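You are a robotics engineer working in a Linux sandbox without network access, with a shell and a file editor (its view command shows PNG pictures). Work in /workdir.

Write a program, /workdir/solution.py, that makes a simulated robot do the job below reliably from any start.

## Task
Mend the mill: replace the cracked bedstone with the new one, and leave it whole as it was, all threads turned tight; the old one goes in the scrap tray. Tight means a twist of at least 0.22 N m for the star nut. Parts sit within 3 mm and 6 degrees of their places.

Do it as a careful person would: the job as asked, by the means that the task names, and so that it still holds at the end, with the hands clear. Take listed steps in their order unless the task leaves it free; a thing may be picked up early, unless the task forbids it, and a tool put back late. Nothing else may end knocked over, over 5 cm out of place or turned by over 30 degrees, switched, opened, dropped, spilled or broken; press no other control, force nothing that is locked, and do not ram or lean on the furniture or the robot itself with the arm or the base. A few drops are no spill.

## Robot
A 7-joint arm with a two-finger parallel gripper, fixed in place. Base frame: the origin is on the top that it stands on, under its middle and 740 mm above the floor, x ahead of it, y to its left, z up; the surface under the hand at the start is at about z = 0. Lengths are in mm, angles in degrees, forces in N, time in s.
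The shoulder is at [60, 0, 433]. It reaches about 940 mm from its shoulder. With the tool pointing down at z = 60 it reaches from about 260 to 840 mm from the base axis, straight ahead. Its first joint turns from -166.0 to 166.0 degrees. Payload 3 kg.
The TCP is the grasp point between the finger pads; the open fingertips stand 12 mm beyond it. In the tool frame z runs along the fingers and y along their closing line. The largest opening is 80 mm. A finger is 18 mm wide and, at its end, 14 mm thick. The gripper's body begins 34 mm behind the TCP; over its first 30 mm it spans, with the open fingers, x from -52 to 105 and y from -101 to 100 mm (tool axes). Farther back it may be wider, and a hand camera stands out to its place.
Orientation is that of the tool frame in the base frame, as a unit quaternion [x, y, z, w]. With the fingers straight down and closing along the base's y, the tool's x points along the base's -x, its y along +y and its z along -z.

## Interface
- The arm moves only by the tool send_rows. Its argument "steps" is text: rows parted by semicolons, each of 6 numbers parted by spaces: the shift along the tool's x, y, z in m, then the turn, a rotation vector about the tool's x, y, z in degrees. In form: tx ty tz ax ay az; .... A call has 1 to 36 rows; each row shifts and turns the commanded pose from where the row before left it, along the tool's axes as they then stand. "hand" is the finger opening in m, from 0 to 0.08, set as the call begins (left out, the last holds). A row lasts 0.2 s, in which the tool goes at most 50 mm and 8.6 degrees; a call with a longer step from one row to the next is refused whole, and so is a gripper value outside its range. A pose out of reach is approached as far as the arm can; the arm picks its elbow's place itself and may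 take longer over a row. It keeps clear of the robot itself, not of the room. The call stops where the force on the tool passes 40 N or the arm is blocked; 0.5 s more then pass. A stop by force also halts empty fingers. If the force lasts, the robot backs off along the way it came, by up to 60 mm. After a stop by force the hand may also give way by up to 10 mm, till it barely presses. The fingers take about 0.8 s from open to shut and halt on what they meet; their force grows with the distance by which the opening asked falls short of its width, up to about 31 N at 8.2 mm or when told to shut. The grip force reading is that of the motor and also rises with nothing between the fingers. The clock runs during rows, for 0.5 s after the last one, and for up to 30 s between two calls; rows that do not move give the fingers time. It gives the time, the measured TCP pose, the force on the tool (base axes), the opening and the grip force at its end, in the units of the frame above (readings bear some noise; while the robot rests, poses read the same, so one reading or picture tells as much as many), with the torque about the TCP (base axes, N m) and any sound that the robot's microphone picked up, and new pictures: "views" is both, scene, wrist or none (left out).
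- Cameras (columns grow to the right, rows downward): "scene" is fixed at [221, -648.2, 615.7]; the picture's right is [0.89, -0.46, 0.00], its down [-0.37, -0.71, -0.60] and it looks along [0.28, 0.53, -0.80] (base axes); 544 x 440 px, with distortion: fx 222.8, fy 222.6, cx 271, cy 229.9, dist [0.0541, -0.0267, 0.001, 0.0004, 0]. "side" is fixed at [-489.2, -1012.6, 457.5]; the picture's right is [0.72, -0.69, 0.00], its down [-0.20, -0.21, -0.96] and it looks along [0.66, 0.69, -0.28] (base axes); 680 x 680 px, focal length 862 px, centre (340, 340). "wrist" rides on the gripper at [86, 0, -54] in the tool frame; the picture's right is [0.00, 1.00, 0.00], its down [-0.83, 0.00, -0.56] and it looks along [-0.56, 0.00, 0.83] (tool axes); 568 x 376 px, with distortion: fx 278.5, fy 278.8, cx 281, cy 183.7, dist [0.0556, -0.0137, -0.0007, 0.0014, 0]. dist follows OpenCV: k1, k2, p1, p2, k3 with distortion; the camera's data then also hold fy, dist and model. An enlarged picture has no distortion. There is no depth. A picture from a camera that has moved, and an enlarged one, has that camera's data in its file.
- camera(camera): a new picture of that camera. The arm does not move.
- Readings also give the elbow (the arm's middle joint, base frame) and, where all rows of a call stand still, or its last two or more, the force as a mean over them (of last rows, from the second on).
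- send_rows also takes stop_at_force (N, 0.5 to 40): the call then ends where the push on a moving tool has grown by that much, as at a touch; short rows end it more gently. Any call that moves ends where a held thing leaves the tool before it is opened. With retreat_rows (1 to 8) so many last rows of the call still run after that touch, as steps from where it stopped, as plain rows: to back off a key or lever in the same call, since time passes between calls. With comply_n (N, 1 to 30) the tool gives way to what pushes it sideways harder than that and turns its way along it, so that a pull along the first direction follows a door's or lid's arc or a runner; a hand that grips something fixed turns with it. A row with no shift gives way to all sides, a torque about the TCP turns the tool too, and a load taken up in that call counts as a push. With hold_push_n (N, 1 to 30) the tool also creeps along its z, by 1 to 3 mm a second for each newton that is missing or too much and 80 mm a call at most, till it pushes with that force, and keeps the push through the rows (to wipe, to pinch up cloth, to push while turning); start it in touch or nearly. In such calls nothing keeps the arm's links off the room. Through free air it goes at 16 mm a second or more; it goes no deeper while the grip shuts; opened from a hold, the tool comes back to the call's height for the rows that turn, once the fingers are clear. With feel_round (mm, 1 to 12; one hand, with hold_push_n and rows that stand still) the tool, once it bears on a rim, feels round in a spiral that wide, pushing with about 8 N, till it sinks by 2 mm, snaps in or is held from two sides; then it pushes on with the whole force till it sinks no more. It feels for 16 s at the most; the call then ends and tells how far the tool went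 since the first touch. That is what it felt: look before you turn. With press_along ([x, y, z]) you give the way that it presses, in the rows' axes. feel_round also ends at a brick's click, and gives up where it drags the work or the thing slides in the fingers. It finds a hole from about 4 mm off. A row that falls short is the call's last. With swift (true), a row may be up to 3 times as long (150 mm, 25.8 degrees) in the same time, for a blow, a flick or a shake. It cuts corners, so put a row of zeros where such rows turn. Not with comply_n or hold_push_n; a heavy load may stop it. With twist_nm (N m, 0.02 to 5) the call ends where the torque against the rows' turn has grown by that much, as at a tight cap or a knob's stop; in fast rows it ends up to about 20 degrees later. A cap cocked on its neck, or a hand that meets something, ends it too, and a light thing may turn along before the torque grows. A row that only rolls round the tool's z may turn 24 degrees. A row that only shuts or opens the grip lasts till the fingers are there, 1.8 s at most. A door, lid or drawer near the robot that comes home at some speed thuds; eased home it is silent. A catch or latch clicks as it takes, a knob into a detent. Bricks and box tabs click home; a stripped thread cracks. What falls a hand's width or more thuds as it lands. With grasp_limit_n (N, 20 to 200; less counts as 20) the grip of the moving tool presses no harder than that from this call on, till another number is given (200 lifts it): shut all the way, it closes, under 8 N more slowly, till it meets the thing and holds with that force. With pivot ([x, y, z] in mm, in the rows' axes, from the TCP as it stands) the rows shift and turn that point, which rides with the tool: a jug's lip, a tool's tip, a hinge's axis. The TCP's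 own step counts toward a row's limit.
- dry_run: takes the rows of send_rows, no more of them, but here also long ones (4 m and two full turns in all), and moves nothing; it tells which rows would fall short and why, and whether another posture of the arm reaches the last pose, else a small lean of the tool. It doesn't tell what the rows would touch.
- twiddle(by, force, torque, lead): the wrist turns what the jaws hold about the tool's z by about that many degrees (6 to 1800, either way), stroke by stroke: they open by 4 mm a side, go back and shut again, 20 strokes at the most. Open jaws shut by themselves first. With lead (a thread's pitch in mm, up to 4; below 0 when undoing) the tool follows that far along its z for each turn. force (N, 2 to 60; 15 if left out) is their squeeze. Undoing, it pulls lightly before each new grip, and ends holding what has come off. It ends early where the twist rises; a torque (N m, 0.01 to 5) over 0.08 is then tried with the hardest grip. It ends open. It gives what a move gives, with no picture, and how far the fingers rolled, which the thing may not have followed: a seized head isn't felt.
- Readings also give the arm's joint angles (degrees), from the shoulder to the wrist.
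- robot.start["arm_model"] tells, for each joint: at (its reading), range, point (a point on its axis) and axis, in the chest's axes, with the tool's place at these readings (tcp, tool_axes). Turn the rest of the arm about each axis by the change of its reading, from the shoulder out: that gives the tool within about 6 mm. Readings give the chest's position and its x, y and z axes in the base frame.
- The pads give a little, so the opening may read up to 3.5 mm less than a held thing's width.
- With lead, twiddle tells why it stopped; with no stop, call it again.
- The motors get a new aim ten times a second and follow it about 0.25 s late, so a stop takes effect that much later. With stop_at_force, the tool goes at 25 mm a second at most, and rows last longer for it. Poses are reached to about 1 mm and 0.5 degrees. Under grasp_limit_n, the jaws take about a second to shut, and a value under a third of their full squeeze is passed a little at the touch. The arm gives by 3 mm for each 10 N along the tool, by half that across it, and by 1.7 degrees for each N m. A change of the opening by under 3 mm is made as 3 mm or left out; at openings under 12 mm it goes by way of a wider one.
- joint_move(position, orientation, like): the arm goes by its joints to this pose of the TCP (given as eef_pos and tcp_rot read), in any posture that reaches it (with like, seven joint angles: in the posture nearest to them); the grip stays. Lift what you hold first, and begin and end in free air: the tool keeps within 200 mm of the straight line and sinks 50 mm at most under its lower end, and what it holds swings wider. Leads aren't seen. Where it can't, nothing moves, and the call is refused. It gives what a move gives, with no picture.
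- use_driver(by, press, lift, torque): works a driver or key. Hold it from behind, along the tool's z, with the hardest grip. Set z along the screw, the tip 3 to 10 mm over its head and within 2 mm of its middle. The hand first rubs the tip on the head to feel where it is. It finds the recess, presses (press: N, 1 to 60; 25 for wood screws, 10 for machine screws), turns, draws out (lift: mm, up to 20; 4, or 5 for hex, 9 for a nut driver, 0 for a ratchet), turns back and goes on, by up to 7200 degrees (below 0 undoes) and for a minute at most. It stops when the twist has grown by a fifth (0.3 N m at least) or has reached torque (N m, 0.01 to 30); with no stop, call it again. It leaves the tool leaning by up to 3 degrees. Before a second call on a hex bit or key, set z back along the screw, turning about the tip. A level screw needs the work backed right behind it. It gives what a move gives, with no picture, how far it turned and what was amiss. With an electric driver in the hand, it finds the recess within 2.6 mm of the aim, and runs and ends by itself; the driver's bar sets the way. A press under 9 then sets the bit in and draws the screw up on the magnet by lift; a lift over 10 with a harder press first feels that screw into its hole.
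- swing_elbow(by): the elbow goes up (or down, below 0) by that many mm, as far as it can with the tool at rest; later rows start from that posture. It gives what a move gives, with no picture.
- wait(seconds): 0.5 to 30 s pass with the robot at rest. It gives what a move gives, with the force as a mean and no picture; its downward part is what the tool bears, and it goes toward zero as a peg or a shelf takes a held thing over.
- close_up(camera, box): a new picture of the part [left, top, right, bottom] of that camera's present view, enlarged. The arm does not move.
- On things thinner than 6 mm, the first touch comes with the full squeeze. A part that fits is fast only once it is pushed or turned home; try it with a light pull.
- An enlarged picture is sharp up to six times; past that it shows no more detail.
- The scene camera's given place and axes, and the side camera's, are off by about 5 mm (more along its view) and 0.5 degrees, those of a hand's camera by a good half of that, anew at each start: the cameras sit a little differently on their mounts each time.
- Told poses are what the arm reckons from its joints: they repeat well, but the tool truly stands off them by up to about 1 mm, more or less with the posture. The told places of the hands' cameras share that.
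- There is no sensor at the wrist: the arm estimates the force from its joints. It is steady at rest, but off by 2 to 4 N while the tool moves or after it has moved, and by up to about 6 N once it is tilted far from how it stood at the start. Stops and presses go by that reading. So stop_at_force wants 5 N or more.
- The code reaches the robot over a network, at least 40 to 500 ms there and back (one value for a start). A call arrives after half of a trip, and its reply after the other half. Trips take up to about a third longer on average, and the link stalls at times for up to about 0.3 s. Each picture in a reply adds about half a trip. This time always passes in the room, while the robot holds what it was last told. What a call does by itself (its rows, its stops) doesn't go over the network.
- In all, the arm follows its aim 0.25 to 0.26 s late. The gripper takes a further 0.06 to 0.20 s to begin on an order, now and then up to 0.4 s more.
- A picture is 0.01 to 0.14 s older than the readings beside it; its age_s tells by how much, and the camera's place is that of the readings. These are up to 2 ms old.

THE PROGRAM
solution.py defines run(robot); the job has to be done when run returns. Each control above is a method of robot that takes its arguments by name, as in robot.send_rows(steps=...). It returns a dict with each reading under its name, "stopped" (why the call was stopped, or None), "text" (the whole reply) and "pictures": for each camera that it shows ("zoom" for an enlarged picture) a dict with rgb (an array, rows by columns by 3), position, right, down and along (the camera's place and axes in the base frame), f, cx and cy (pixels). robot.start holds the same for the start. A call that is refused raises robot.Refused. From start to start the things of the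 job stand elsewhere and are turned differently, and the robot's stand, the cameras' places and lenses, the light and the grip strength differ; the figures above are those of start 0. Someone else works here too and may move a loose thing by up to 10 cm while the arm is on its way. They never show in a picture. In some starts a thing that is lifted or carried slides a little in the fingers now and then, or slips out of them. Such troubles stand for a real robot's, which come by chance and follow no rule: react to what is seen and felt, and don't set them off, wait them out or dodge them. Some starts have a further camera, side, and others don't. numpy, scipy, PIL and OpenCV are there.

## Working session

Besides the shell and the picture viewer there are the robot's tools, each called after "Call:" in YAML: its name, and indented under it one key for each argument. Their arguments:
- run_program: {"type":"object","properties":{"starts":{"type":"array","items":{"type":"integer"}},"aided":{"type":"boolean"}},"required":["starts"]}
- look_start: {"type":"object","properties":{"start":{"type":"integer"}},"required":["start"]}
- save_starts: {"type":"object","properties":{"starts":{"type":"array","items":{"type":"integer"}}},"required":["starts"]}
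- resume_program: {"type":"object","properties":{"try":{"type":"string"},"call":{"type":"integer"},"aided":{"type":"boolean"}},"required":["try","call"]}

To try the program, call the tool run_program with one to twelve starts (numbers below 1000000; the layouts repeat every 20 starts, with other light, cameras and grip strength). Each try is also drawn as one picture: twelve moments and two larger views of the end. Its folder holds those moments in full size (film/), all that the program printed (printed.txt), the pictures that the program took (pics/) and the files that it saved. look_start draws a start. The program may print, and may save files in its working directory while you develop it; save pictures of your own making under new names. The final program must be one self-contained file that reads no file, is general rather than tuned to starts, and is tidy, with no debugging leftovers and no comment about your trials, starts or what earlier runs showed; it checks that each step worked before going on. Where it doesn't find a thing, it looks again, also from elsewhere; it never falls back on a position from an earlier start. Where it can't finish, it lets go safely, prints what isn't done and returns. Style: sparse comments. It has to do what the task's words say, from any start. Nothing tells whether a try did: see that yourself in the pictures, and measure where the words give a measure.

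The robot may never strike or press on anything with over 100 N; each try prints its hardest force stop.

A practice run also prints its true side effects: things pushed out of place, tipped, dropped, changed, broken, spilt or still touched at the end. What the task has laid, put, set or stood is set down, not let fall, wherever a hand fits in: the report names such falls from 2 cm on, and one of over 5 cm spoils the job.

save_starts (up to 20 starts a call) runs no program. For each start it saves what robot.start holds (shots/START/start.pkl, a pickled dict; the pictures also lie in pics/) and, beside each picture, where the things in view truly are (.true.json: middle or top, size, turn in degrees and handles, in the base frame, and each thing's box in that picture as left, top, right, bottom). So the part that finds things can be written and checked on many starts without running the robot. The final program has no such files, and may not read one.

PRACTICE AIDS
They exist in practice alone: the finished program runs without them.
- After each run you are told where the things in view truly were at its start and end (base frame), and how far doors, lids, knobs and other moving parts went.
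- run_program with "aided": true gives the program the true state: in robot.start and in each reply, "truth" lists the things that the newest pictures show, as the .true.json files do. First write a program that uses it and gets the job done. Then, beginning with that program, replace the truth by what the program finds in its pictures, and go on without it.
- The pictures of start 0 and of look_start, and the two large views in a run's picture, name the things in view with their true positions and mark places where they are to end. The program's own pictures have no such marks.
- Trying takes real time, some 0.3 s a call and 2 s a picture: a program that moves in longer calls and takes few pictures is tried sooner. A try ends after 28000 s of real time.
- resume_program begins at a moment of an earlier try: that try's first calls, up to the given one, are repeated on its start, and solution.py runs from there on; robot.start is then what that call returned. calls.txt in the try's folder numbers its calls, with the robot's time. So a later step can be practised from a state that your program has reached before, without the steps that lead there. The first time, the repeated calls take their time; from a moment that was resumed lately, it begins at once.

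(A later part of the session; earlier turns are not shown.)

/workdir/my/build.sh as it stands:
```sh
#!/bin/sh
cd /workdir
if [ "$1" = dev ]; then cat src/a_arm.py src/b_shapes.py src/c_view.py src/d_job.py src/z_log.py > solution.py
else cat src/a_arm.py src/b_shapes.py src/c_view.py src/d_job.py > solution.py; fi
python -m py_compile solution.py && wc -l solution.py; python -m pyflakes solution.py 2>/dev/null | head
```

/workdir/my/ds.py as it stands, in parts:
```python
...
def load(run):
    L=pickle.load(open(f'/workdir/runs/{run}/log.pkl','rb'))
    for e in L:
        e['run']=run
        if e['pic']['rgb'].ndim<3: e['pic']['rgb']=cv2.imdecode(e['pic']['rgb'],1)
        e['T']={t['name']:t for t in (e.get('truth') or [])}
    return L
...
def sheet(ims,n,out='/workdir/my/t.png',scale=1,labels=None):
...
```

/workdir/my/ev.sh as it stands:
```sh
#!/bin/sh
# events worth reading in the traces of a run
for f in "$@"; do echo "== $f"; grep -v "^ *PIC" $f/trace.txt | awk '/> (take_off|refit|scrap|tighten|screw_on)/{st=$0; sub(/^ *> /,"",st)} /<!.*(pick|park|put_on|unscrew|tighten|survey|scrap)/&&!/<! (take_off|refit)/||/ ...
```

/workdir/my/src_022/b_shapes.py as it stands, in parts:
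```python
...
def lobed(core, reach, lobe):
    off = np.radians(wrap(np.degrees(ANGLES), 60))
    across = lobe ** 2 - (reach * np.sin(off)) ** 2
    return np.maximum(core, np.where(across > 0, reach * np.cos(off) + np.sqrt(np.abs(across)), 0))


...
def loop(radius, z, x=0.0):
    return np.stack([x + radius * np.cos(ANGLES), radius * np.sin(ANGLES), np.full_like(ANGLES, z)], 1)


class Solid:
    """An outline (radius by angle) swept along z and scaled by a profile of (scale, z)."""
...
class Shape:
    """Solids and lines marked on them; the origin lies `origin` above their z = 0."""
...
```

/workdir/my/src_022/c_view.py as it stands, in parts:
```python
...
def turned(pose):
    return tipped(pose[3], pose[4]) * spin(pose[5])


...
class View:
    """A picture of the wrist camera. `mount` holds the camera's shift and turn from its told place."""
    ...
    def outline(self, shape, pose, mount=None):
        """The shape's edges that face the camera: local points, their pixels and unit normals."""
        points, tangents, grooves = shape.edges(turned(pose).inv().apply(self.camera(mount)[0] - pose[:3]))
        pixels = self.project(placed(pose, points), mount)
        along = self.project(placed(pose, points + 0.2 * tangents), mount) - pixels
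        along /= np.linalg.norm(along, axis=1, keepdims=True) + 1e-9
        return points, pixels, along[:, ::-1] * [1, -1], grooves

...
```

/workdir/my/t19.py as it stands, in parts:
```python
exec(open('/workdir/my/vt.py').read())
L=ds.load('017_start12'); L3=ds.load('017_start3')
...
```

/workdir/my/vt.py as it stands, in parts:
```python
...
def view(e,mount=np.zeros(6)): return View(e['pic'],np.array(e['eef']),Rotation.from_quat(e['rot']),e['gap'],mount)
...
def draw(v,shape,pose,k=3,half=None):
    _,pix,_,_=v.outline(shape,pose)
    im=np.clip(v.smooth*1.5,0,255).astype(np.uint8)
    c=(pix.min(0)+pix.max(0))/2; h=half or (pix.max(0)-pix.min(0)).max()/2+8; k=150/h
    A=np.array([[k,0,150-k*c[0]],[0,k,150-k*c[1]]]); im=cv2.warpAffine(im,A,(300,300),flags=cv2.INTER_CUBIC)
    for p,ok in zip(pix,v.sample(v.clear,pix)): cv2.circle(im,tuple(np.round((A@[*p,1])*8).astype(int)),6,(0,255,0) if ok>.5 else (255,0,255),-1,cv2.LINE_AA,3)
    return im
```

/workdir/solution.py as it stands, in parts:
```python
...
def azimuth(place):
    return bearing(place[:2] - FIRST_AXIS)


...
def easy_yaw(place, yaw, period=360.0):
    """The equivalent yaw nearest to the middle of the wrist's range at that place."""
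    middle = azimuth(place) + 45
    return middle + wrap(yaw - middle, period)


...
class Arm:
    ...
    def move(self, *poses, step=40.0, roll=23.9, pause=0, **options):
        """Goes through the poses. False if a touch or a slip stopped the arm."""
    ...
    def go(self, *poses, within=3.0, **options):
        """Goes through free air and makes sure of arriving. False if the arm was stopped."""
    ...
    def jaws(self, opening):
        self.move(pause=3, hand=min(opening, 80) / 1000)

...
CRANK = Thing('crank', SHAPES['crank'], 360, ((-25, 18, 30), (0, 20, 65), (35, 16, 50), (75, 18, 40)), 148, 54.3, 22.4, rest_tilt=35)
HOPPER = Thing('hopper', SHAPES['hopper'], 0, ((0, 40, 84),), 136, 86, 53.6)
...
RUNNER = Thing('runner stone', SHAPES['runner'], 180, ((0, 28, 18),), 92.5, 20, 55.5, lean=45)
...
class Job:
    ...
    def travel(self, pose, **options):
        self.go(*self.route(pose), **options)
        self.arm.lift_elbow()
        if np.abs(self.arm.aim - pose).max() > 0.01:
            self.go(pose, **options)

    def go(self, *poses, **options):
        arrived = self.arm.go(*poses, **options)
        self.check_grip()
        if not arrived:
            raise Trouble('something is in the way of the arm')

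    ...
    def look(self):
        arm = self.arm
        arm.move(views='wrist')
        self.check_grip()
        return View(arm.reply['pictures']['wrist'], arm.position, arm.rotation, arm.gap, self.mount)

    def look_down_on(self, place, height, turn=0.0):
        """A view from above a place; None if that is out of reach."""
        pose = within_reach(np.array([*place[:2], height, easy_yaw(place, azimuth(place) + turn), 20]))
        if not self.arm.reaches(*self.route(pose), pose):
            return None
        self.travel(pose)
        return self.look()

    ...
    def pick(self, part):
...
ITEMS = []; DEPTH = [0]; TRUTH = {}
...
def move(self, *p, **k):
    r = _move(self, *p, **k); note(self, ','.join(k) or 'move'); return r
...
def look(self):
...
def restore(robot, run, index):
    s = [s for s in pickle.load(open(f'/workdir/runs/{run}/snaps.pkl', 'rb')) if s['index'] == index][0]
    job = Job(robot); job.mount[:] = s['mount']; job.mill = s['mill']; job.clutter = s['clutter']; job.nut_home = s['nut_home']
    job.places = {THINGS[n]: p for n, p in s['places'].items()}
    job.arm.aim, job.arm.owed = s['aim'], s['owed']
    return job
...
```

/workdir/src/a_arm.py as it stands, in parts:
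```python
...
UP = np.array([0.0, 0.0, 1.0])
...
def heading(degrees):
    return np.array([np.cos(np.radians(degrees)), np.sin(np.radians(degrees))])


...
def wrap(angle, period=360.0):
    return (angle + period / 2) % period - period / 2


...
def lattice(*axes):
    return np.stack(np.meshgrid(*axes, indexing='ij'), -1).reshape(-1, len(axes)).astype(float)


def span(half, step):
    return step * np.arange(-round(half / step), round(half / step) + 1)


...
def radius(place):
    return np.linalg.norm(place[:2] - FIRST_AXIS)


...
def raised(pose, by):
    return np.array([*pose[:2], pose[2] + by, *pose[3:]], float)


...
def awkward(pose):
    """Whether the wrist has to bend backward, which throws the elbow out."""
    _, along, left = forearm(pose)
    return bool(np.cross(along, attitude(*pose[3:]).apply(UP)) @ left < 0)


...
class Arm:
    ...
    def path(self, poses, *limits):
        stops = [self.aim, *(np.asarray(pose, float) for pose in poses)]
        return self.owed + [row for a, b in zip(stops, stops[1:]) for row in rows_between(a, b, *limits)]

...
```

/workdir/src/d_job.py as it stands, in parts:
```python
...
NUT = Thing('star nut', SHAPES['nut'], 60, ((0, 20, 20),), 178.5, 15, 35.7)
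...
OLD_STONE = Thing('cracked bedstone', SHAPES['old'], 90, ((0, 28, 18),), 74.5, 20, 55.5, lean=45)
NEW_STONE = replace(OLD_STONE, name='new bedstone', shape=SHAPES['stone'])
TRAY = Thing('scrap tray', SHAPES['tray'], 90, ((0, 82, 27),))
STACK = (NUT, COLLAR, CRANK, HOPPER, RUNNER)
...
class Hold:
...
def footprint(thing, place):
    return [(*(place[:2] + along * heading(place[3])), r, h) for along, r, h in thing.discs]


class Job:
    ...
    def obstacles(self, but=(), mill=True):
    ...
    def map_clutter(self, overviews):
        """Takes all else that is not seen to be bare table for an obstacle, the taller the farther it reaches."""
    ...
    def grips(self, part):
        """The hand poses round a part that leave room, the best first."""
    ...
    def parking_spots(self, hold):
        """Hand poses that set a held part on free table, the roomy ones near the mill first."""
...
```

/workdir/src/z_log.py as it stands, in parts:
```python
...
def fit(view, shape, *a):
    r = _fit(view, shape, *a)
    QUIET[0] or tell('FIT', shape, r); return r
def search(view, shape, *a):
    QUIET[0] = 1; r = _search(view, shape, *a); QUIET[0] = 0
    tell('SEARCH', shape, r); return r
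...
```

```bash
cd /workdir && tail -32 runs/023_start133/trace.txt | cut -c1-170; for s in 139 134 136; do echo == $s; awk '/> pass_tip/{n=0;p=$0} /step,stop_at_force/{n++} /< pass_tip/{print n, $0}' runs/023_start$s/trace.txt | tr -s ' ' | tr '\n' ';'; echo; done; my/ev.sh runs/023_* | cut -c1-150
```

```text
    < reachable [172.4,323.8,178.4,44.7,0.0] 
    647s move [384.7,139.0,79.4,-0.1,-0.1] e [0.0,0.0,0.0] F [1.0,-0.1,1.5] Tz 0.01 gap 0.0 sw 1 stopped in row 1: the held thing left the tool; the commande
  <! put_on Slipped('the star nut slips out of the fingers')
<! refit Slipped('the star nut slips out of the fingers')
> after_slip
  648s pause,hand [384.7,139.0,79.4,-0.1,-0.1] e [0.2,0.0,0.1] F [1.3,-0.3,1.8] Tz 0.01 gap 59.5 sw 2 
  650s step [384.7,139.0,130.0,-0.1,-0.1] e [0.4,-0.6,-0.2] F [1.0,0.6,0.2] Tz -0.02 gap 59.5 sw 4 
  > locate star nut
    > find star nut
      652s move [383.7,139.0,260.0,23.2,20.0] e [-0.7,-0.7,0.7] F [1.1,1.2,1.0] Tz 0.03 gap 59.5 sw 2 
      653s views [383.7,139.0,260.0,23.2,20.0] e [-0.3,-0.5,0.7] F [1.1,1.3,1.0] Tz 0.02 gap 59.5 sw 2 
      PIC 54
      SEARCH nut [402.3,58.8,15.0,34.8,0.0,0.0] support 0.44 ERR [0.3,-1.2,0.0] yaw 2.8 true tilt 180
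      658s move [383.7,139.0,260.0,113.2,20.0] e [-0.3,0.4,0.8] F [0.8,0.5,-0.9] Tz -0.16 gap 59.5 sw 5 
      659s views [383.7,139.0,260.0,113.2,20.0] e [-0.4,0.3,0.6] F [0.7,0.6,-0.7] Tz -0.15 gap 59.5 sw 5 
      PIC 55
      SEARCH nut [402.5,59.8,15.0,31.5,0.0,0.0] support 0.51 ERR [0.5,-0.2,0.0] yaw -0.5 true tilt 180
    < find None [402.5,59.8,15.0,-28.5,0.0,0.0]
  < locate None [402.5,59.8,15.0,-28.5,0.0,0.0]
< after_slip None 
> refit star nut
  > pick star nut
    > approach star nut
      > reachable ()
      <! reachable Trouble('no safe pose is within reach')
    <! approach Trouble('no safe pose is within reach')
  <! pick Trouble('no safe pose is within reach')
<! refit Trouble('no safe pose is within reach')
> let_go
  661s pause,hand [383.7,139.0,260.0,113.2,20.0] e [-0.4,0.3,0.6] F [0.8,0.6,-0.7] Tz -0.14 gap 79.4 sw 5 
  663s stop_at_force [383.7,139.0,275.0,113.2,20.0] e [-0.2,-0.1,0.1] F [1.1,0.7,-2.2] Tz -0.08 gap 79.4 sw 5 
< let_go None 
== 139
1 < pass_tip True ;1 < pass_tip True ;1 < pass_tip True ;1 < pass_tip True ;1 < pass_tip True ;3 < pass_tip True ;
== 134
1 < pass_tip True ;1 < pass_tip True ;1 < pass_tip True ;1 < pass_tip True ;1 < pass_tip True ;1 < pass_tip True ;
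== 136
1 < pass_tip True ;1 < pass_tip True ;1 < pass_tip True ;1 < pass_tip True ;1 < pass_tip True ;1 < pass_tip True ;
== runs/023_start133
take_off collar: <! pick Slipped('the collar slips out of the fingers')
refit runner stone: <! pick Slipped('the runner stone slips out of the fingers')
refit runner stone: > find runner stone
refit star nut: <! put_on Slipped('the star nut slips out of the fingers')
refit star nut: > find star nut
refit star nut: <! pick Trouble('no safe pose is within reach')
== runs/023_start134
refit new bedstone: < confirm False [592.6,137.1,20.0,-21.3,0.0,0.0]
refit new bedstone: < approach False 
refit new bedstone: > find new bedstone
== runs/023_start136
refit crank: 509s roll,pause,hold_push_n,press_along,feel_round [501.6,-279.7,204.9,-45.6,-1.3] e [0.0,0.0,0.0] F [-0.4,1.6,0.4] Tz 0.16 gap 22.7 sw 6
refit crank: 518s roll,pause,hold_push_n,press_along,feel_round [500.0,-277.6,147.4,-46.4,-0.3] e [0.0,0.0,0.0] F [0.4,0.5,0.0] Tz -0.03 gap 22.7 sw 7
== runs/023_start139
```

View /workdir/runs/023_start133/film.png

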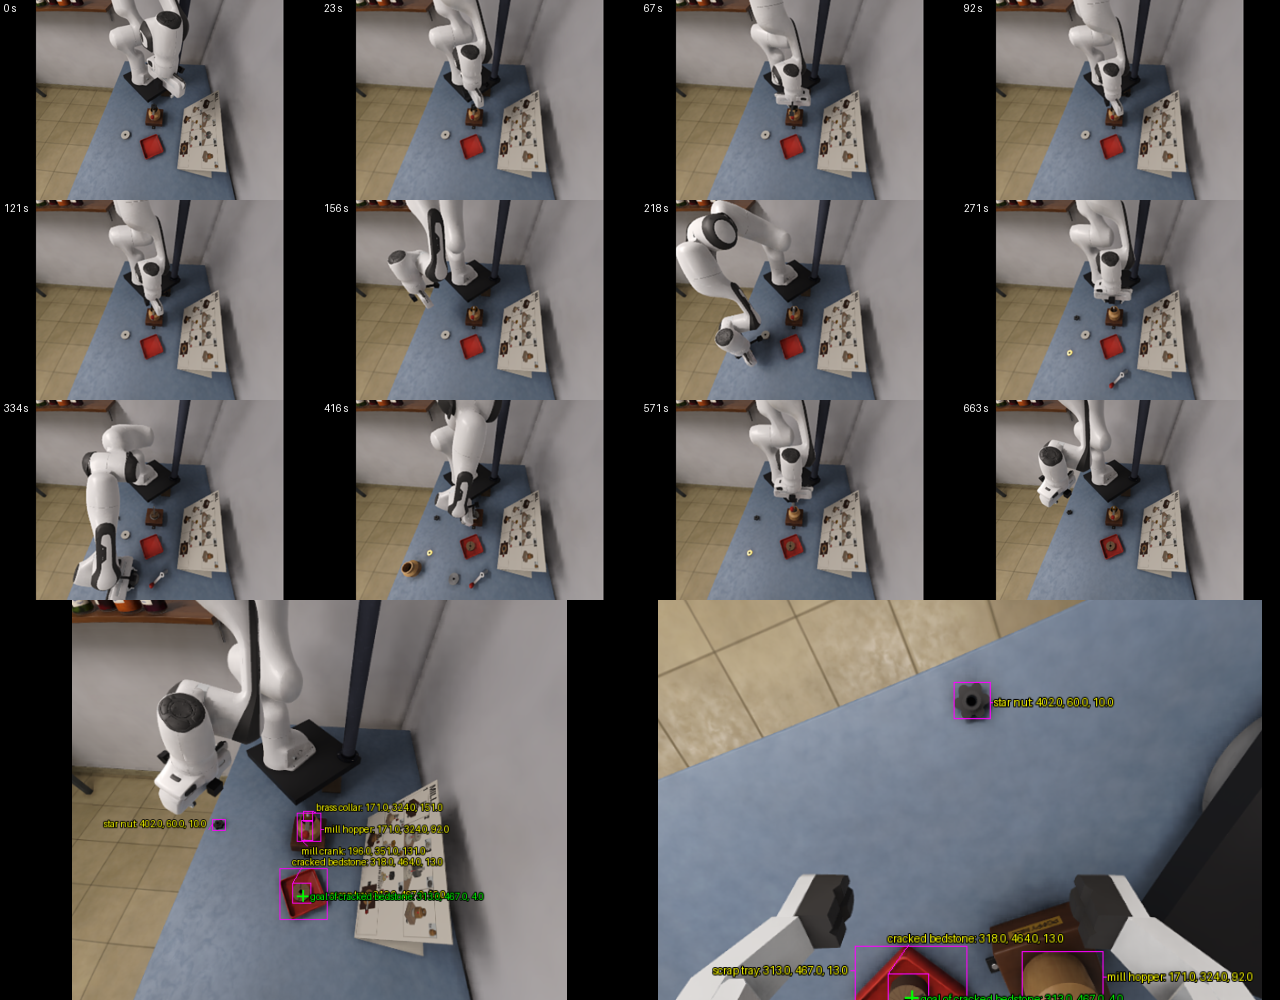

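```bash
cd /workdir; cat > my/snap.py <<'E'
import pickle,sys,numpy as np
run=sys.argv[1]; S=pickle.load(open(f'/workdir/runs/{run}/snaps.pkl','rb'))
calls=[l.split() for l in open(f'/workdir/runs/{run}/calls.txt')]
for s in S:
    c=[c for c in calls if abs(float(c[1])-s['clock'])<0.06 and c[3]!='dry_run']
    print(s['index'],round(s['clock'],1),'call',c[-1][0] if c else None,end='; ')
if len(sys.argv)>2:
    s=[s for s in S if s['index']==int(sys.argv[2])][0]
    for n,p in s['places'].items(): print('\n',n,np.round(p),end='')
E
python my/snap.py 023_start139 7; echo; python my/snap.py 023_start134 7; echo; python my/snap.py 023_start133
```

```text
0 0.0 call None; 1 26.8 call 20; 2 168.8 call 81; 3 200.9 call 102; 4 235.8 call 123; 5 270.3 call 144; 6 303.7 call 165; 7 350.2 call 191; 8 401.1 call 218; 9 442.9 call 244; 10 483.5 call 269; 11 523.9 call 294; 12 560.9 call 319; 13 600.7 call 347; 14 720.1 call 378; 
 star nut [532. -31.  15. -44.   0.   0.]
 collar [621. -29.  14. -45.   0.   0.]
 crank [712. -29.  54. -45.  35.   0.]
 hopper [ 591. -120.   86.  -45.    0.    0.]
 runner stone [412.  -1.  20.  45.   0.   0.]
 cracked bedstone [757. 140.  24. 315.   0.   0.]
 scrap tray [762. 138.   0.  -0.   0.   0.]
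 new bedstone [585. 114.  20.  -0.   0.   0.]
0 0.0 call None; 1 26.0 call 20; 2 162.4 call 82; 3 193.8 call 104; 4 228.9 call 127; 5 263.8 call 149; 6 296.8 call 170; 7 334.2 call 192; 8 392.5 call 227; 9 434.5 call 254; 10 474.0 call 280; 11 513.7 call 305; 12 553.9 call 332; 13 588.7 call 358; 14 703.5 call 389; 
 star nut [ 343. -201.   15.  -90.    0.    0.]
 collar [ 491. -172.   14.  -45.    0.    0.]
 crank [ 733. -111.   54.  -90.   35.    0.]
 hopper [ 581. -201.   86.  -90.    0.    0.]
 runner stone [ 402. -111.   20.   90.    0.    0.]
 cracked bedstone [585. -17.  24. 145.   0.   0.]
 scrap tray [585. -19.   0.  10.   0.   0.]
 new bedstone [593. 137.  20. -21.   0.   0.]
0 0.0 call None; 1 29.2 call 20; 2 171.2 call 81; 3 224.6 call 116; 4 263.8 call 138; 5 300.6 call 159; 6 339.3 call 184; 7 377.1 call 207; 8 422.7 call 233; 9 497.7 call 276; 10 541.2 call 301; 11 585.1 call 328; 12 624.9 call 353; 
```

```bash
cd /workdir && cat > my/maps.py <<'E'
# real clutter maps of all layouts from the logs
import sys,glob,re,pickle; sys.path.insert(0,'/workdir'); sys.path.insert(0,'/workdir/my')
import numpy as np, cv2, ds
out={}
for d in sorted(glob.glob('/workdir/runs/02[23]_*')+glob.glob('/workdir/runs/019_*')):
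    s=int(d.split('start')[1]); T=open(d+'/trace.txt').read()
    m=re.search(r'< survey True (\[.*?\])(\[.*?\])',T); n=T[:m.start()].count('PIC')
    L=pickle.load(open(d+'/log.pkl','rb'))[:n]
    ov=[e for e in L if e['tag']=='look_down_on' and e['eef'][2]>400]
    F={}
    for e in L:
        for k,p,sup in e['fits']:
            if k in('tray','stone') and sup>F.get(k,(0,0))[1]: F[k]=(p,sup)
    out[s%20]=dict(s=s,mill=np.array(eval(m.group(1))),mount=np.array(eval(m.group(2))),ov=[{k:e[k] for k in('pic','eef','rot','gap')} for e in ov],tray=F['tray'][0],stone=F['stone'][0])
print(sorted(out)); pickle.dump(out,open('/workdir/my/maps.pkl','wb'))
E
python my/maps.py
```

```text
[0, 1, 2, 3, 4, 5, 6, 7, 8, 9, 10, 11, 12, 13, 14, 15, 16, 17, 18, 19]
```

```bash
cd /workdir && cat > my/t21.py <<'E'
import sys,time,pickle; sys.path.insert(0,'/workdir'); sys.path.insert(0,'/workdir/my')
exec(compile(''.join(open(f'/workdir/src/{f}').read() for f in ('a_arm.py','b_shapes.py','c_view.py','d_job.py')),'v','exec'))
import ds
M=pickle.load(open('/workdir/my/maps.pkl','rb'))
def job(k):
    m=M[k]; j=Job.__new__(Job); j.clutter=[]; j.mill=m['mill']; j.places={p:raised(j.mill,p.seat) for p in (*STACK,OLD_STONE)}
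    j.places[NEW_STONE]=m['stone']; j.places[TRAY]=m['tray']
    vs=[View({**e['pic'],'rgb':cv2.imdecode(e['pic']['rgb'],1)},np.array(e['eef']),Rotation.from_quat(e['rot']),e['gap'],m['mount']) for e in m['ov']]
    j.map_clutter(vs); j.vs=vs; return j
if __name__=='__main__':
  ims=[]
  for k in range(20):
    j=job(k); out=[]; t=time.time(); hands=[]
    for p in STACK:
        g=j.grips(p)[0]
        j.hold=Hold(p,np.zeros(3),p.lean,j.places[p][3]-g[3] if p is not NUT else 0)
        s=next(j.parking_spots(j.hold),None)
        if s is None: out.append('NONE'); continue
        j.places[p]=np.r_[s[:3],s[3]+j.hold.twist,p.rest_tilt,0]; hands.append(s)
        out.append(f"{'!' if awkward(s) else ''}{radius(s):.0f}/{wrap(s[3]-j.mill[3]):.0f}")
    g=j.grips(NEW_STONE)[0]
    print(k,*out,'stone',round(wrap(g[3]-j.mill[3])),g[4],awkward(g),f'{time.time()-t:.1f}s')
    im=np.full((225,240,3),255,np.uint8)
    px=lambda p:tuple(np.round((turned(j.mill).inv().apply([p[0]-j.mill[0],p[1]-j.mill[1],0])[:2]*[1,-1]+[420,420])/4).astype(int))
    for d in j.obstacles():
        if d[3]>0: cv2.circle(im,px(d),int(d[2]/4),(int(255-min(d[3],255)*.7),60,60),-1)
        else: cv2.circle(im,px(d),3,(160,200,255),-1)
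    for p in STACK:
        for d in footprint(p,j.places[p]): cv2.circle(im,px(d),int(d[2]/4),(0,160,0),-1)
    for h in hands: cv2.line(im,px(h),px(h[:2]+50*heading(h[3])),(0,0,0),1)
    ims.append(im)
  ds.sheet(ims,5,labels=list(range(20)))
E
python my/t21.py | tail -3
```

```text
17 388/-45 477/-45 567/-45 485/-90 396/-45 stone -60 0.0 False 1.7s
18 464/-45 553/-45 642/-45 543/-45 341/-45 stone -15 45.0 False 1.7s
19 472/-45 562/-45 651/-45 544/-45 351/-45 stone 0 45.0 False 1.7s
```

View /workdir/my/t.png

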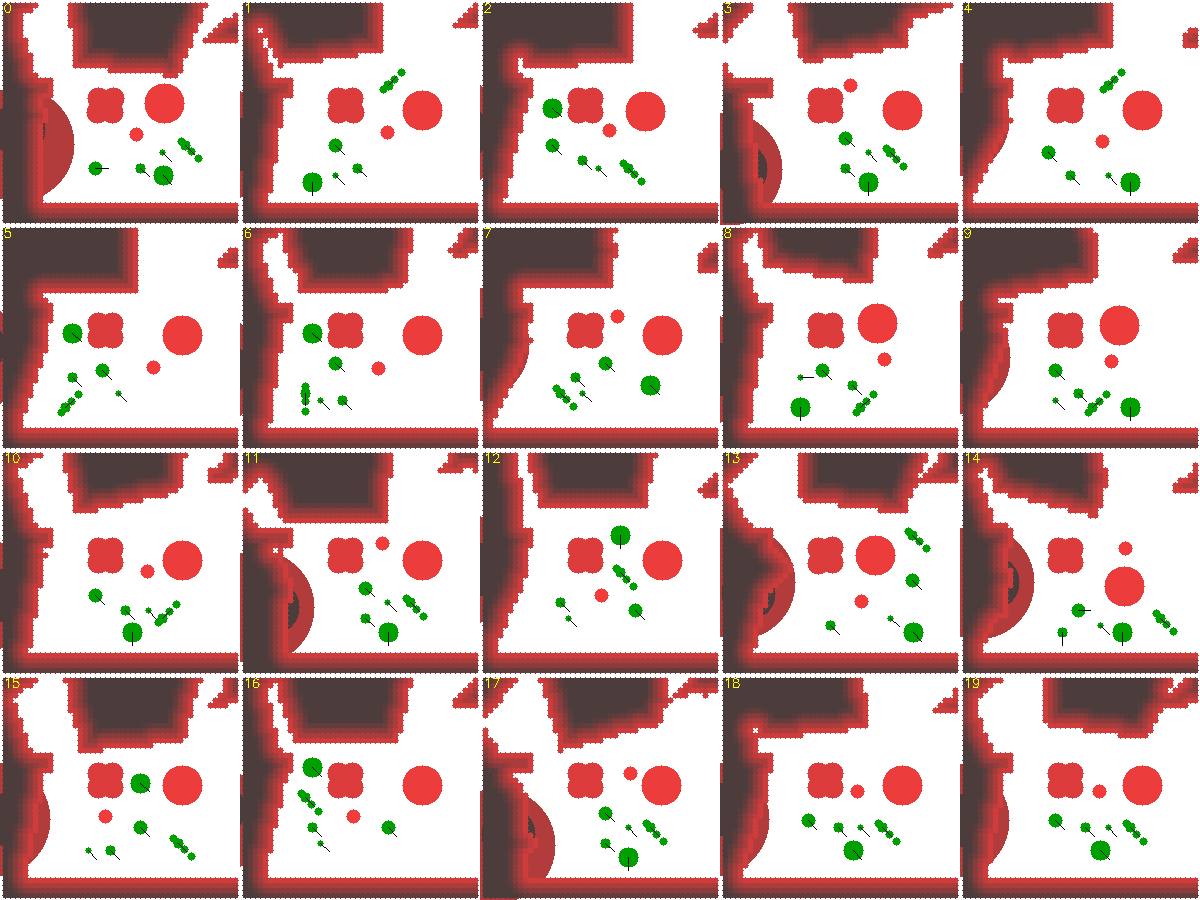

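```bash
cd /workdir && my/build.sh dev && cat >> solution.py <<'E'

def views(job, name):
    job.arm.move(views='wrist'); 
    job.travel([450,-100,420,0,20]); job.look()
    t = TRUTH.get(name)
    print(name, t)
    if not t: return
    c = np.array(t['centre'], float)
    for turn in (0, 90):
        job.look_down_on(c, 260, turn)
    for turn, lean in ((0, 0), (90, 45)):
        job.travel([c[0], c[1], c[2] + (55 if c[2] < 20 else 90), easy_yaw(c, azimuth(c) + turn), lean]); job.look()
def run(robot):
    job = restore(robot, '023_start139', 7); arm = job.arm
    try:
        for part, site in ((NEW_STONE, (370, -140)), (RUNNER, (470, -150))):
            job.pick(part)
            job.travel([*site, 200, -20, 0]); job.go([*site, 200, -20, -80]); job.go([*site, 115, -20, -80])
            job.hold = None; arm.jaws(80); job.go([*site, 200, -20, -80], [*site, 225, -20, 0])
            views(job, part.name)
        job.pick(CRANK)
        job.travel([720, 20, 225, -45, 0]); job.hold = None
        arm.move([720, -100, 225, -45, 0], hand=0.08)
        views(job, 'mill crank')
        job.pick(HOPPER)
        job.travel([520, 30, 225, 0, 0]); job.go([520, 30, 130, 0, -60]); job.hold = None; arm.jaws(80); job.go([520, 30, 225, 0, -60], [520, 30, 250, 0, 0])
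        views(job, 'mill hopper')
    finally:
        pickle.dump(ITEMS, open('log.pkl', 'wb'))
E
```

```text
1234 solution.py
```

Call:
resume_program:
  try: "023_start139"
  call: 191
  aided: true

```text
start 139: the program crashed; ended at 388 s after 19 calls; force stops 0; side effects: pm bed is still touched; picture: runs/024_start139/film.png
truly, at the start (base frame, mm): new bedstone middle [584.0, 113.0, 9.0], turned -90.0 degrees; runner stone middle [450.0, 158.0, 81.0], turned 0.0 degrees; mill hopper middle [450.0, 158.0, 92.0], turned 0.0 degrees; mill crank middle [487.0, 158.0, 132.0], turned 0.0 degrees; brass collar middle [450.0, 158.0, 150.0], turned 0.0 degrees; star nut middle [450.0, 158.0, 164.0], turned 0.0 degrees; scrap tray top [760.0, 138.0, 4.0], turned 0.0 degrees
truly, at the end (base frame, mm): new bedstone middle [379.0, -144.0, 198.0], turned -109.0 degrees; runner stone middle [411.0, -2.0, 9.0], turned 45.0 degrees; mill hopper middle [591.0, -121.0, 42.0], turned -45.0 degrees; mill crank middle [726.0, -45.0, 20.0], turned -45.0 degrees; brass collar middle [621.0, -30.0, 4.0], turned -43.0 degrees; star nut middle [531.0, -31.0, 10.0], turned 16.0 degrees; cracked bedstone middle [756.0, 141.0, 13.0], turned -45.0 degrees; scrap tray top [760.0, 138.0, 4.0], turned 0.0 degrees
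Traceback (most recent call last):
  File "solution.py", line 1252, in run
    job.travel([*site, 200, -20, 0]); job.go([*site, 200, -20, -80]); job.go([*site, 115, -20, -80])
                                      ~~~~~~^^^^^^^^^^^^^^^^^^^^^^^^
  File "solution.py", line 646, in go
    arrived = self.arm.go(*poses, **options)
  File "solution.py", line 196, in go
    raise OutOfReach('the arm does not reach where it has to go')
<run_path>.OutOfReach: the arm does not reach where it has to go
```

```bash
cd /workdir && python - <<'E'
s=open('solution.py').read()
s=s.replace("((NEW_STONE, (370, -140)), (RUNNER, (470, -150)))","((NEW_STONE, (715, -150)), (RUNNER, (630, 90)))")
s=s.replace("job.travel([*site, 200, -20, 0]); job.go([*site, 200, -20, -80]); job.go([*site, 115, -20, -80])","y = azimuth(np.array(site)); job.travel([*site, 240, y, 0]); job.go([*site, 240, y, -65]); job.go([*site, 115 if part is NEW_STONE else 150, y, -65])")
s=s.replace("job.go([*site, 200, -20, -80], [*site, 225, -20, 0])","job.go([*site, 240, y, -65], [*site, 240, y, 0])")
s=s.replace("""job.travel([720, 20, 225, -45, 0]); job.hold = None
        arm.move([720, -100, 225, -45, 0], hand=0.08)""","""job.travel([470, -60, 225, -45, 0]); job.hold = None
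        arm.move([370, -140, 225, -45, 0], hand=0.08)""")
s=s.replace("job.travel([520, 30, 225, 0, 0]); job.go([520, 30, 130, 0, -60]); job.hold = None; arm.jaws(80); job.go([520, 30, 225, 0, -60], [520, 30, 250, 0, 0])","job.travel([560, -120, 225, -14, 0]); job.go([560, -120, 130, -14, -55]); job.hold = None; arm.jaws(80); job.go([560, -120, 225, -14, -55], [560, -120, 250, -14, 0])")
open('solution.py','w').write(s)
E
```

```text
(no output)
```

Call:
resume_program:
  try: "023_start139"
  call: 191
  aided: true

```text
start 139: the program crashed; ended at 393 s after 21 calls; force stops 0; side effects: pm bed is still touched; picture: runs/025_start139/film.png
truly, at the start (base frame, mm): new bedstone middle [584.0, 113.0, 9.0], turned -90.0 degrees; runner stone middle [450.0, 158.0, 81.0], turned 0.0 degrees; mill hopper middle [450.0, 158.0, 92.0], turned 0.0 degrees; mill crank middle [487.0, 158.0, 132.0], turned 0.0 degrees; brass collar middle [450.0, 158.0, 150.0], turned 0.0 degrees; star nut middle [450.0, 158.0, 164.0], turned 0.0 degrees; scrap tray top [760.0, 138.0, 4.0], turned 0.0 degrees
truly, at the end (base frame, mm): new bedstone middle [724.0, -150.0, 230.0], turned -103.0 degrees; runner stone middle [411.0, -2.0, 9.0], turned 45.0 degrees; mill hopper middle [591.0, -121.0, 42.0], turned -45.0 degrees; mill crank middle [726.0, -45.0, 20.0], turned -45.0 degrees; brass collar middle [621.0, -30.0, 4.0], turned -43.0 degrees; star nut middle [531.0, -31.0, 10.0], turned 16.0 degrees; cracked bedstone middle [756.0, 141.0, 13.0], turned -45.0 degrees; scrap tray top [760.0, 138.0, 4.0], turned 0.0 degrees; scrap tray middle [760.0, 138.0, 13.0], turned 0.0 degrees
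Traceback (most recent call last):
  File "solution.py", line 1252, in run
    y = azimuth(np.array(site)); job.travel([*site, 240, y, 0]); job.go([*site, 240, y, -65]); job.go([*site, 115 if part is NEW_STONE else 150, y, -65])
                                                                                               ~~~~~~^^^^^^^^^^^^^^^^^^^^^^^^^^^^^^^^^^^^^^^^^^^^^^^^^^^^
  File "solution.py", line 646, in go
    arrived = self.arm.go(*poses, **options)
  File "solution.py", line 196, in go
    raise OutOfReach('the arm does not reach where it has to go')
<run_path>.OutOfReach: the arm does not reach where it has to go
```

```bash
cd /workdir && tail -8 runs/025_start139/trace.txt | cut -c1-150; tail -7 runs/024_start139/trace.txt | cut -c1-150; cat my/fk.py; python - <<'E'
import pickle
s=pickle.load(open('/workdir/shots/19/start.pkl','rb'))
for j in s['arm_model']['joints']: print(j)
E
```

```text
    376s step [583.6,114.1,80.0,0.1,45.0] e [-1.1,0.9,-0.4] F [0.4,-2.5,-0.6] Tz -0.17 gap 54.9 sw 5 
  < lift_off None 
< pick None 
380s move [715.0,-150.0,240.0,-12.9,0.0] e [-1.6,1.3,0.4] F [-1.0,-0.1,1.3] Tz 0.03 gap 54.9 sw 11 
384s move [715.0,-150.0,240.0,-12.9,-65.0] e [-1.9,0.0,1.0] F [2.1,1.8,-1.0] Tz -0.39 gap 54.9 sw 72 
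385s move [715.0,-150.0,115.0,-12.9,-65.0] e [-1.4,0.8,121.8] F [1.5,1.3,-1.5] Tz -0.23 gap 54.9 sw 74 
388s move [715.0,-150.0,115.0,-12.9,-65.0] e [0.1,1.0,114.1] F [2.6,1.1,0.3] Tz -0.18 gap 54.9 sw 89 
392s move [715.0,-150.0,115.0,-12.9,-65.0] e [0.3,1.7,109.6] F [3.7,0.8,-1.0] Tz -0.23 gap 54.9 sw 78 
  < lift_off None 
< pick None 
380s move [370.0,-140.0,225.0,-20.0,0.0] e [-0.8,-0.0,-1.2] F [0.5,0.3,0.4] Tz 0.08 gap 54.9 sw 4 
381s move [370.0,-140.0,200.0,-20.0,0.0] e [-0.1,-0.1,-1.0] F [-0.2,0.7,0.8] Tz 0.05 gap 54.9 sw 2 
386s move [370.0,-140.0,200.0,-20.0,-80.0] e [-0.7,-0.7,-0.9] F [0.3,-0.2,-1.3] Tz 0.0 gap 54.9 sw 18 
387s move [370.0,-140.0,200.0,-20.0,-80.0] e [0.8,-0.8,-0.5] F [-0.5,0.2,-0.6] Tz 0.02 gap 54.9 sw 19 
388s move [370.0,-140.0,200.0,-20.0,-80.0] e [1.1,-1.9,0.4] F [0.5,0.4,-0.6] Tz 0.0 gap 54.9 sw 19 
import pickle,numpy as np
from scipy.spatial.transform import Rotation as R
M=pickle.load(open('/workdir/shots/16/start.pkl','rb'))['arm_model']
def fk(q):
    P=np.array(M['point']+[M['tcp']],float); A=np.array(M['axis'],float); T=np.array(M['tool_axes'],float)
    for k in range(7):
        r=R.from_rotvec(A[k]/np.linalg.norm(A[k])*np.radians(q[k]-M['at'][k]))
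        P[k+1:]=r.apply(P[k+1:]-P[k])+P[k]; A[k+1:]=r.apply(A[k+1:]) if k<6 else A[k+1:]; T=r.apply(T)
    return P+[0,0,433],A,T
if __name__=='__main__':
    P,A,T=fk([-30.1, 64.5, -14.9, 84.6, 24.9, 33.3, -12.7]); print(P.round(),A.round(2))
    knob=np.array([553.3,-329.3,178]); d=knob-P[4]; print('knob from wrist: along j5',d@A[4],'j6',d@A[5],'third',d@np.cross(A[4],A[5]))
    print(np.linalg.norm(P[3]-P[1]),np.linalg.norm(P[4]-P[3]))Traceback (most recent call last):
  File "<stdin>", line 3, in <module>
KeyError: 'joints'
```

```bash
cd /workdir && python - <<'E'
s=open('solution.py').read()
s=s.replace("((NEW_STONE, (715, -150)), (RUNNER, (630, 90)))","((NEW_STONE, (400, -130)), (RUNNER, (600, 90)))")
s=s.replace("y = azimuth(np.array(site)); ","y = azimuth(np.array(site)) + 90; ")
s=s.replace("115 if part is NEW_STONE else 150","115")
s=s.replace("""job.travel([470, -60, 225, -45, 0]); job.hold = None
        arm.move([370, -140, 225, -45, 0], hand=0.08)""","""job.travel([720, -40, 225, -45, 0]); job.hold = None
        arm.move([700, -140, 225, -45, 0], hand=0.08)""")
s=s.replace("job.travel([560, -120, 225, -14, 0]); job.go([560, -120, 130, -14, -55]); job.hold = None; arm.jaws(80); job.go([560, -120, 225, -14, -55], [560, -120, 250, -14, 0])","job.travel([530, -110, 225, 76, 0]); job.go([530, -110, 130, 76, -55]); job.hold = None; arm.jaws(80); job.go([530, -110, 225, 76, -55], [530, -110, 250, 76, 0])")
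open('solution.py','w').write(s)
E
```

```text
(no output)
```

Call:
resume_program:
  try: "023_start139"
  call: 191
  aided: true

```text
start 139: the program ran to its end; ended at 525 s after 94 calls; force stops 0; side effects: pm crank on the floor; picture: runs/026_start139/film.png
truly, at the start (base frame, mm): new bedstone middle [584.0, 113.0, 9.0], turned -90.0 degrees; runner stone middle [450.0, 158.0, 81.0], turned 0.0 degrees; mill hopper middle [450.0, 158.0, 92.0], turned 0.0 degrees; mill crank middle [487.0, 158.0, 132.0], turned 0.0 degrees; brass collar middle [450.0, 158.0, 150.0], turned 0.0 degrees; star nut middle [450.0, 158.0, 164.0], turned 0.0 degrees; scrap tray top [760.0, 138.0, 4.0], turned 0.0 degrees
truly, at the end (base frame, mm): 
new bedstone {'name': 'new bedstone', 'centre': [391.0, -155.0, 9.0], 'size': [55.0, 55.0, 18.0], 'yaw': -21.0, 'tilt': 180, 'foot_top_z': [0.0, 18.0]}
runner stone None
mill crank None
mill hopper None
```

View /workdir/runs/026_start139/film.png

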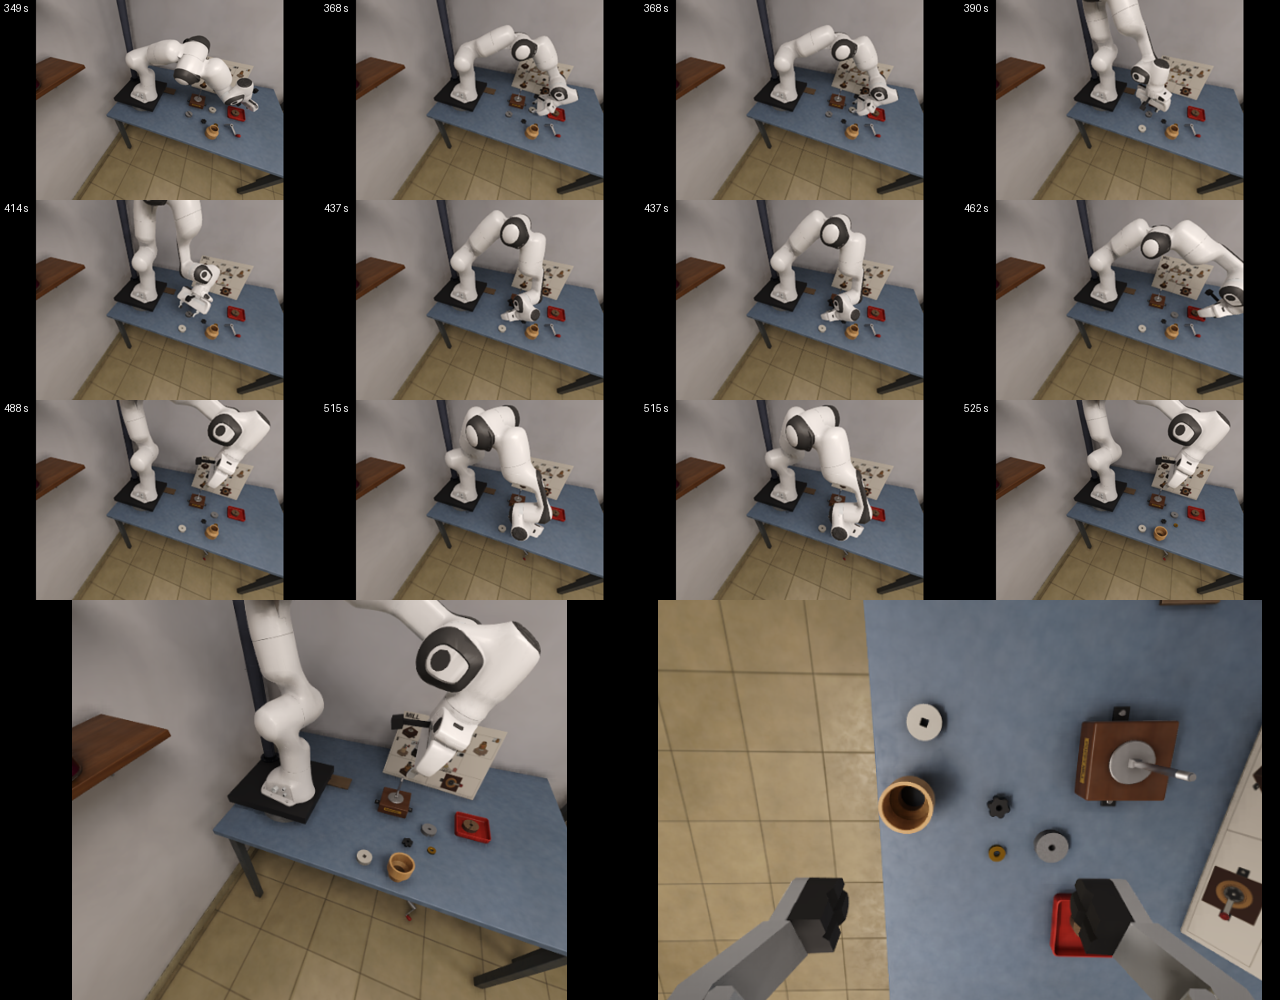

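```bash
cd /workdir && python - <<'E'
import sys; sys.path.insert(0,'my'); import ds
L=ds.load('026_start139')
for i,e in enumerate(L): print(i,e['tag'],[round(x) for x in e['eef']],{k:(t.get('centre'),t.get('tilt')) for k,t in e['T'].items() if k in('runner stone','mill crank','mill hopper')})
ds.sheet([e['pic']['rgb'] for e in L if e['tag'] in('views','look_down_on')],3,scale=.75)
E
```

```text
0 approach [585, 114, 55] {'runner stone': ([411.0, -2.0, 9.0], 0), 'mill hopper': ([591.0, -121.0, 42.0], 0), 'mill crank': ([726.0, -45.0, 20.0], 35)}
1 see_in_hand [584, 114, 19] {'runner stone': ([411.0, -2.0, 9.0], 0), 'mill hopper': ([591.0, -121.0, 42.0], 0), 'mill crank': ([726.0, -45.0, 20.0], 35)}
2 views [450, -101, 419] {'runner stone': ([411.0, -2.0, 9.0], 0), 'mill hopper': ([591.0, -121.0, 42.0], 0), 'mill crank': ([726.0, -45.0, 20.0], 35)}
3 look_down_on [392, -157, 259] {'runner stone': ([411.0, -2.0, 9.0], 0), 'mill hopper': ([591.0, -121.0, 42.0], 0), 'mill crank': ([726.0, -45.0, 20.0], 35)}
4 look_down_on [392, -156, 259] {'runner stone': ([411.0, -2.0, 9.0], 0), 'mill hopper': ([591.0, -121.0, 42.0], 0), 'mill crank': ([726.0, -45.0, 20.0], 35)}
5 views [392, -156, 63] {'runner stone': ([411.0, -2.0, 9.0], 0), 'mill hopper': ([591.0, -121.0, 42.0], 0), 'mill crank': ([726.0, -45.0, 20.0], 35)}
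6 views [392, -156, 62] {'runner stone': ([411.0, -2.0, 9.0], 0), 'mill hopper': ([591.0, -121.0, 42.0], 0), 'mill crank': ([726.0, -45.0, 20.0], 35)}
7 approach [412, 0, 55] {'runner stone': ([411.0, -2.0, 9.0], 0), 'mill hopper': ([591.0, -121.0, 42.0], 0), 'mill crank': ([726.0, -45.0, 20.0], 35)}
8 see_in_hand [412, 1, 20] {'runner stone': ([412.0, -1.0, 9.0], 0), 'mill hopper': ([591.0, -121.0, 42.0], 0), 'mill crank': ([726.0, -45.0, 20.0], 35)}
9 views [449, -99, 420] {}
10 approach [712, -30, 90] {}
11 see_in_hand [712, -30, 54] {}
12 views [449, -101, 419] {}
13 approach [591, -122, 121] {}
14 see_in_hand [591, -121, 86] {}
15 views [448, -101, 419] {}
```

View /workdir/my/t.png

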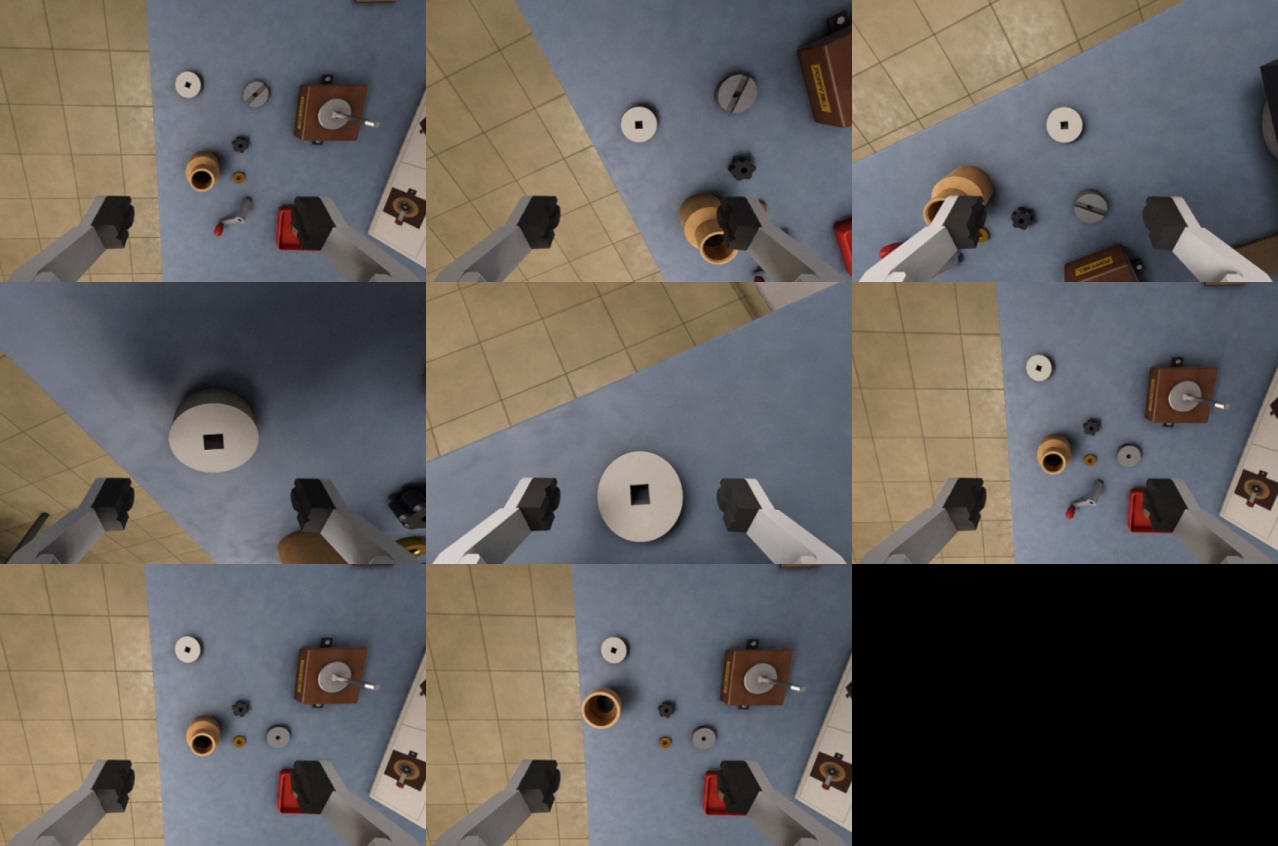

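```bash
cd /workdir; cat > my/t22.py <<'E'
exec(open('/workdir/my/vt.py').read())
L=ds.load('022_start138')
nut=Shape([Solid([(1, 5.7), (1, 18.3), (0.92, 19.6)], lobed(16.2, 14.5, 5.1)), Solid([(9.5,0),(9.5,5.7)],rims=[0])], [loop(5.2, 19.6), loop(5.2,0)] * 3, 15, 1.0)
ims=[]
for i,e in enumerate(L):
    t=e['T'].get('star nut')
    if t and t['tilt']>170 and e['tag'] in('approach','see_in_hand'):
        v=view(e,e['mount']); p=np.r_[np.array(t['centre'])-5*UP,t['yaw'],180,0]
        q,s=fit(v,nut,p,lattice(span(2,1),span(2,1),[0]),[[0,0,0]],[2,2,0,3,0,0]); print(i,e['tag'],(q-p).round(1),s)
        ims.append(draw(v,nut,q))
        _,pix,_,_=v.outline(nut,q); c=(pix.min(0)+pix.max(0))/2; h=(pix.max(0)-pix.min(0)).max()/2+8;k=150/h
        ims.append(cv2.warpAffine(np.clip(e['pic']['rgb']*2.5,0,255).astype(np.uint8),np.array([[k,0,150-k*c[0]],[0,k,150-k*c[1]]]),(300,300),flags=cv2.INTER_CUBIC))
ds.sheet(ims[:8],4)
E
python my/t22.py
```

```text
53 approach [ 1.1  0.4  0.  -0.2  0.   0. ] 0.6804421048235823
54 see_in_hand [2.3 1.1 0.  3.1 0.  0. ] 0.6341263283738169
58 see_in_hand [-2.  -1.3  0.   0.   0.   0. ] 0.6752061356213712
59 see_in_hand [-0.5  0.8  0.  -0.   0.   0. ] 0.6550157139145862
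60 see_in_hand [-1.4  0.9  0.  -2.6  0.   0. ] 0.5477348010179345
```

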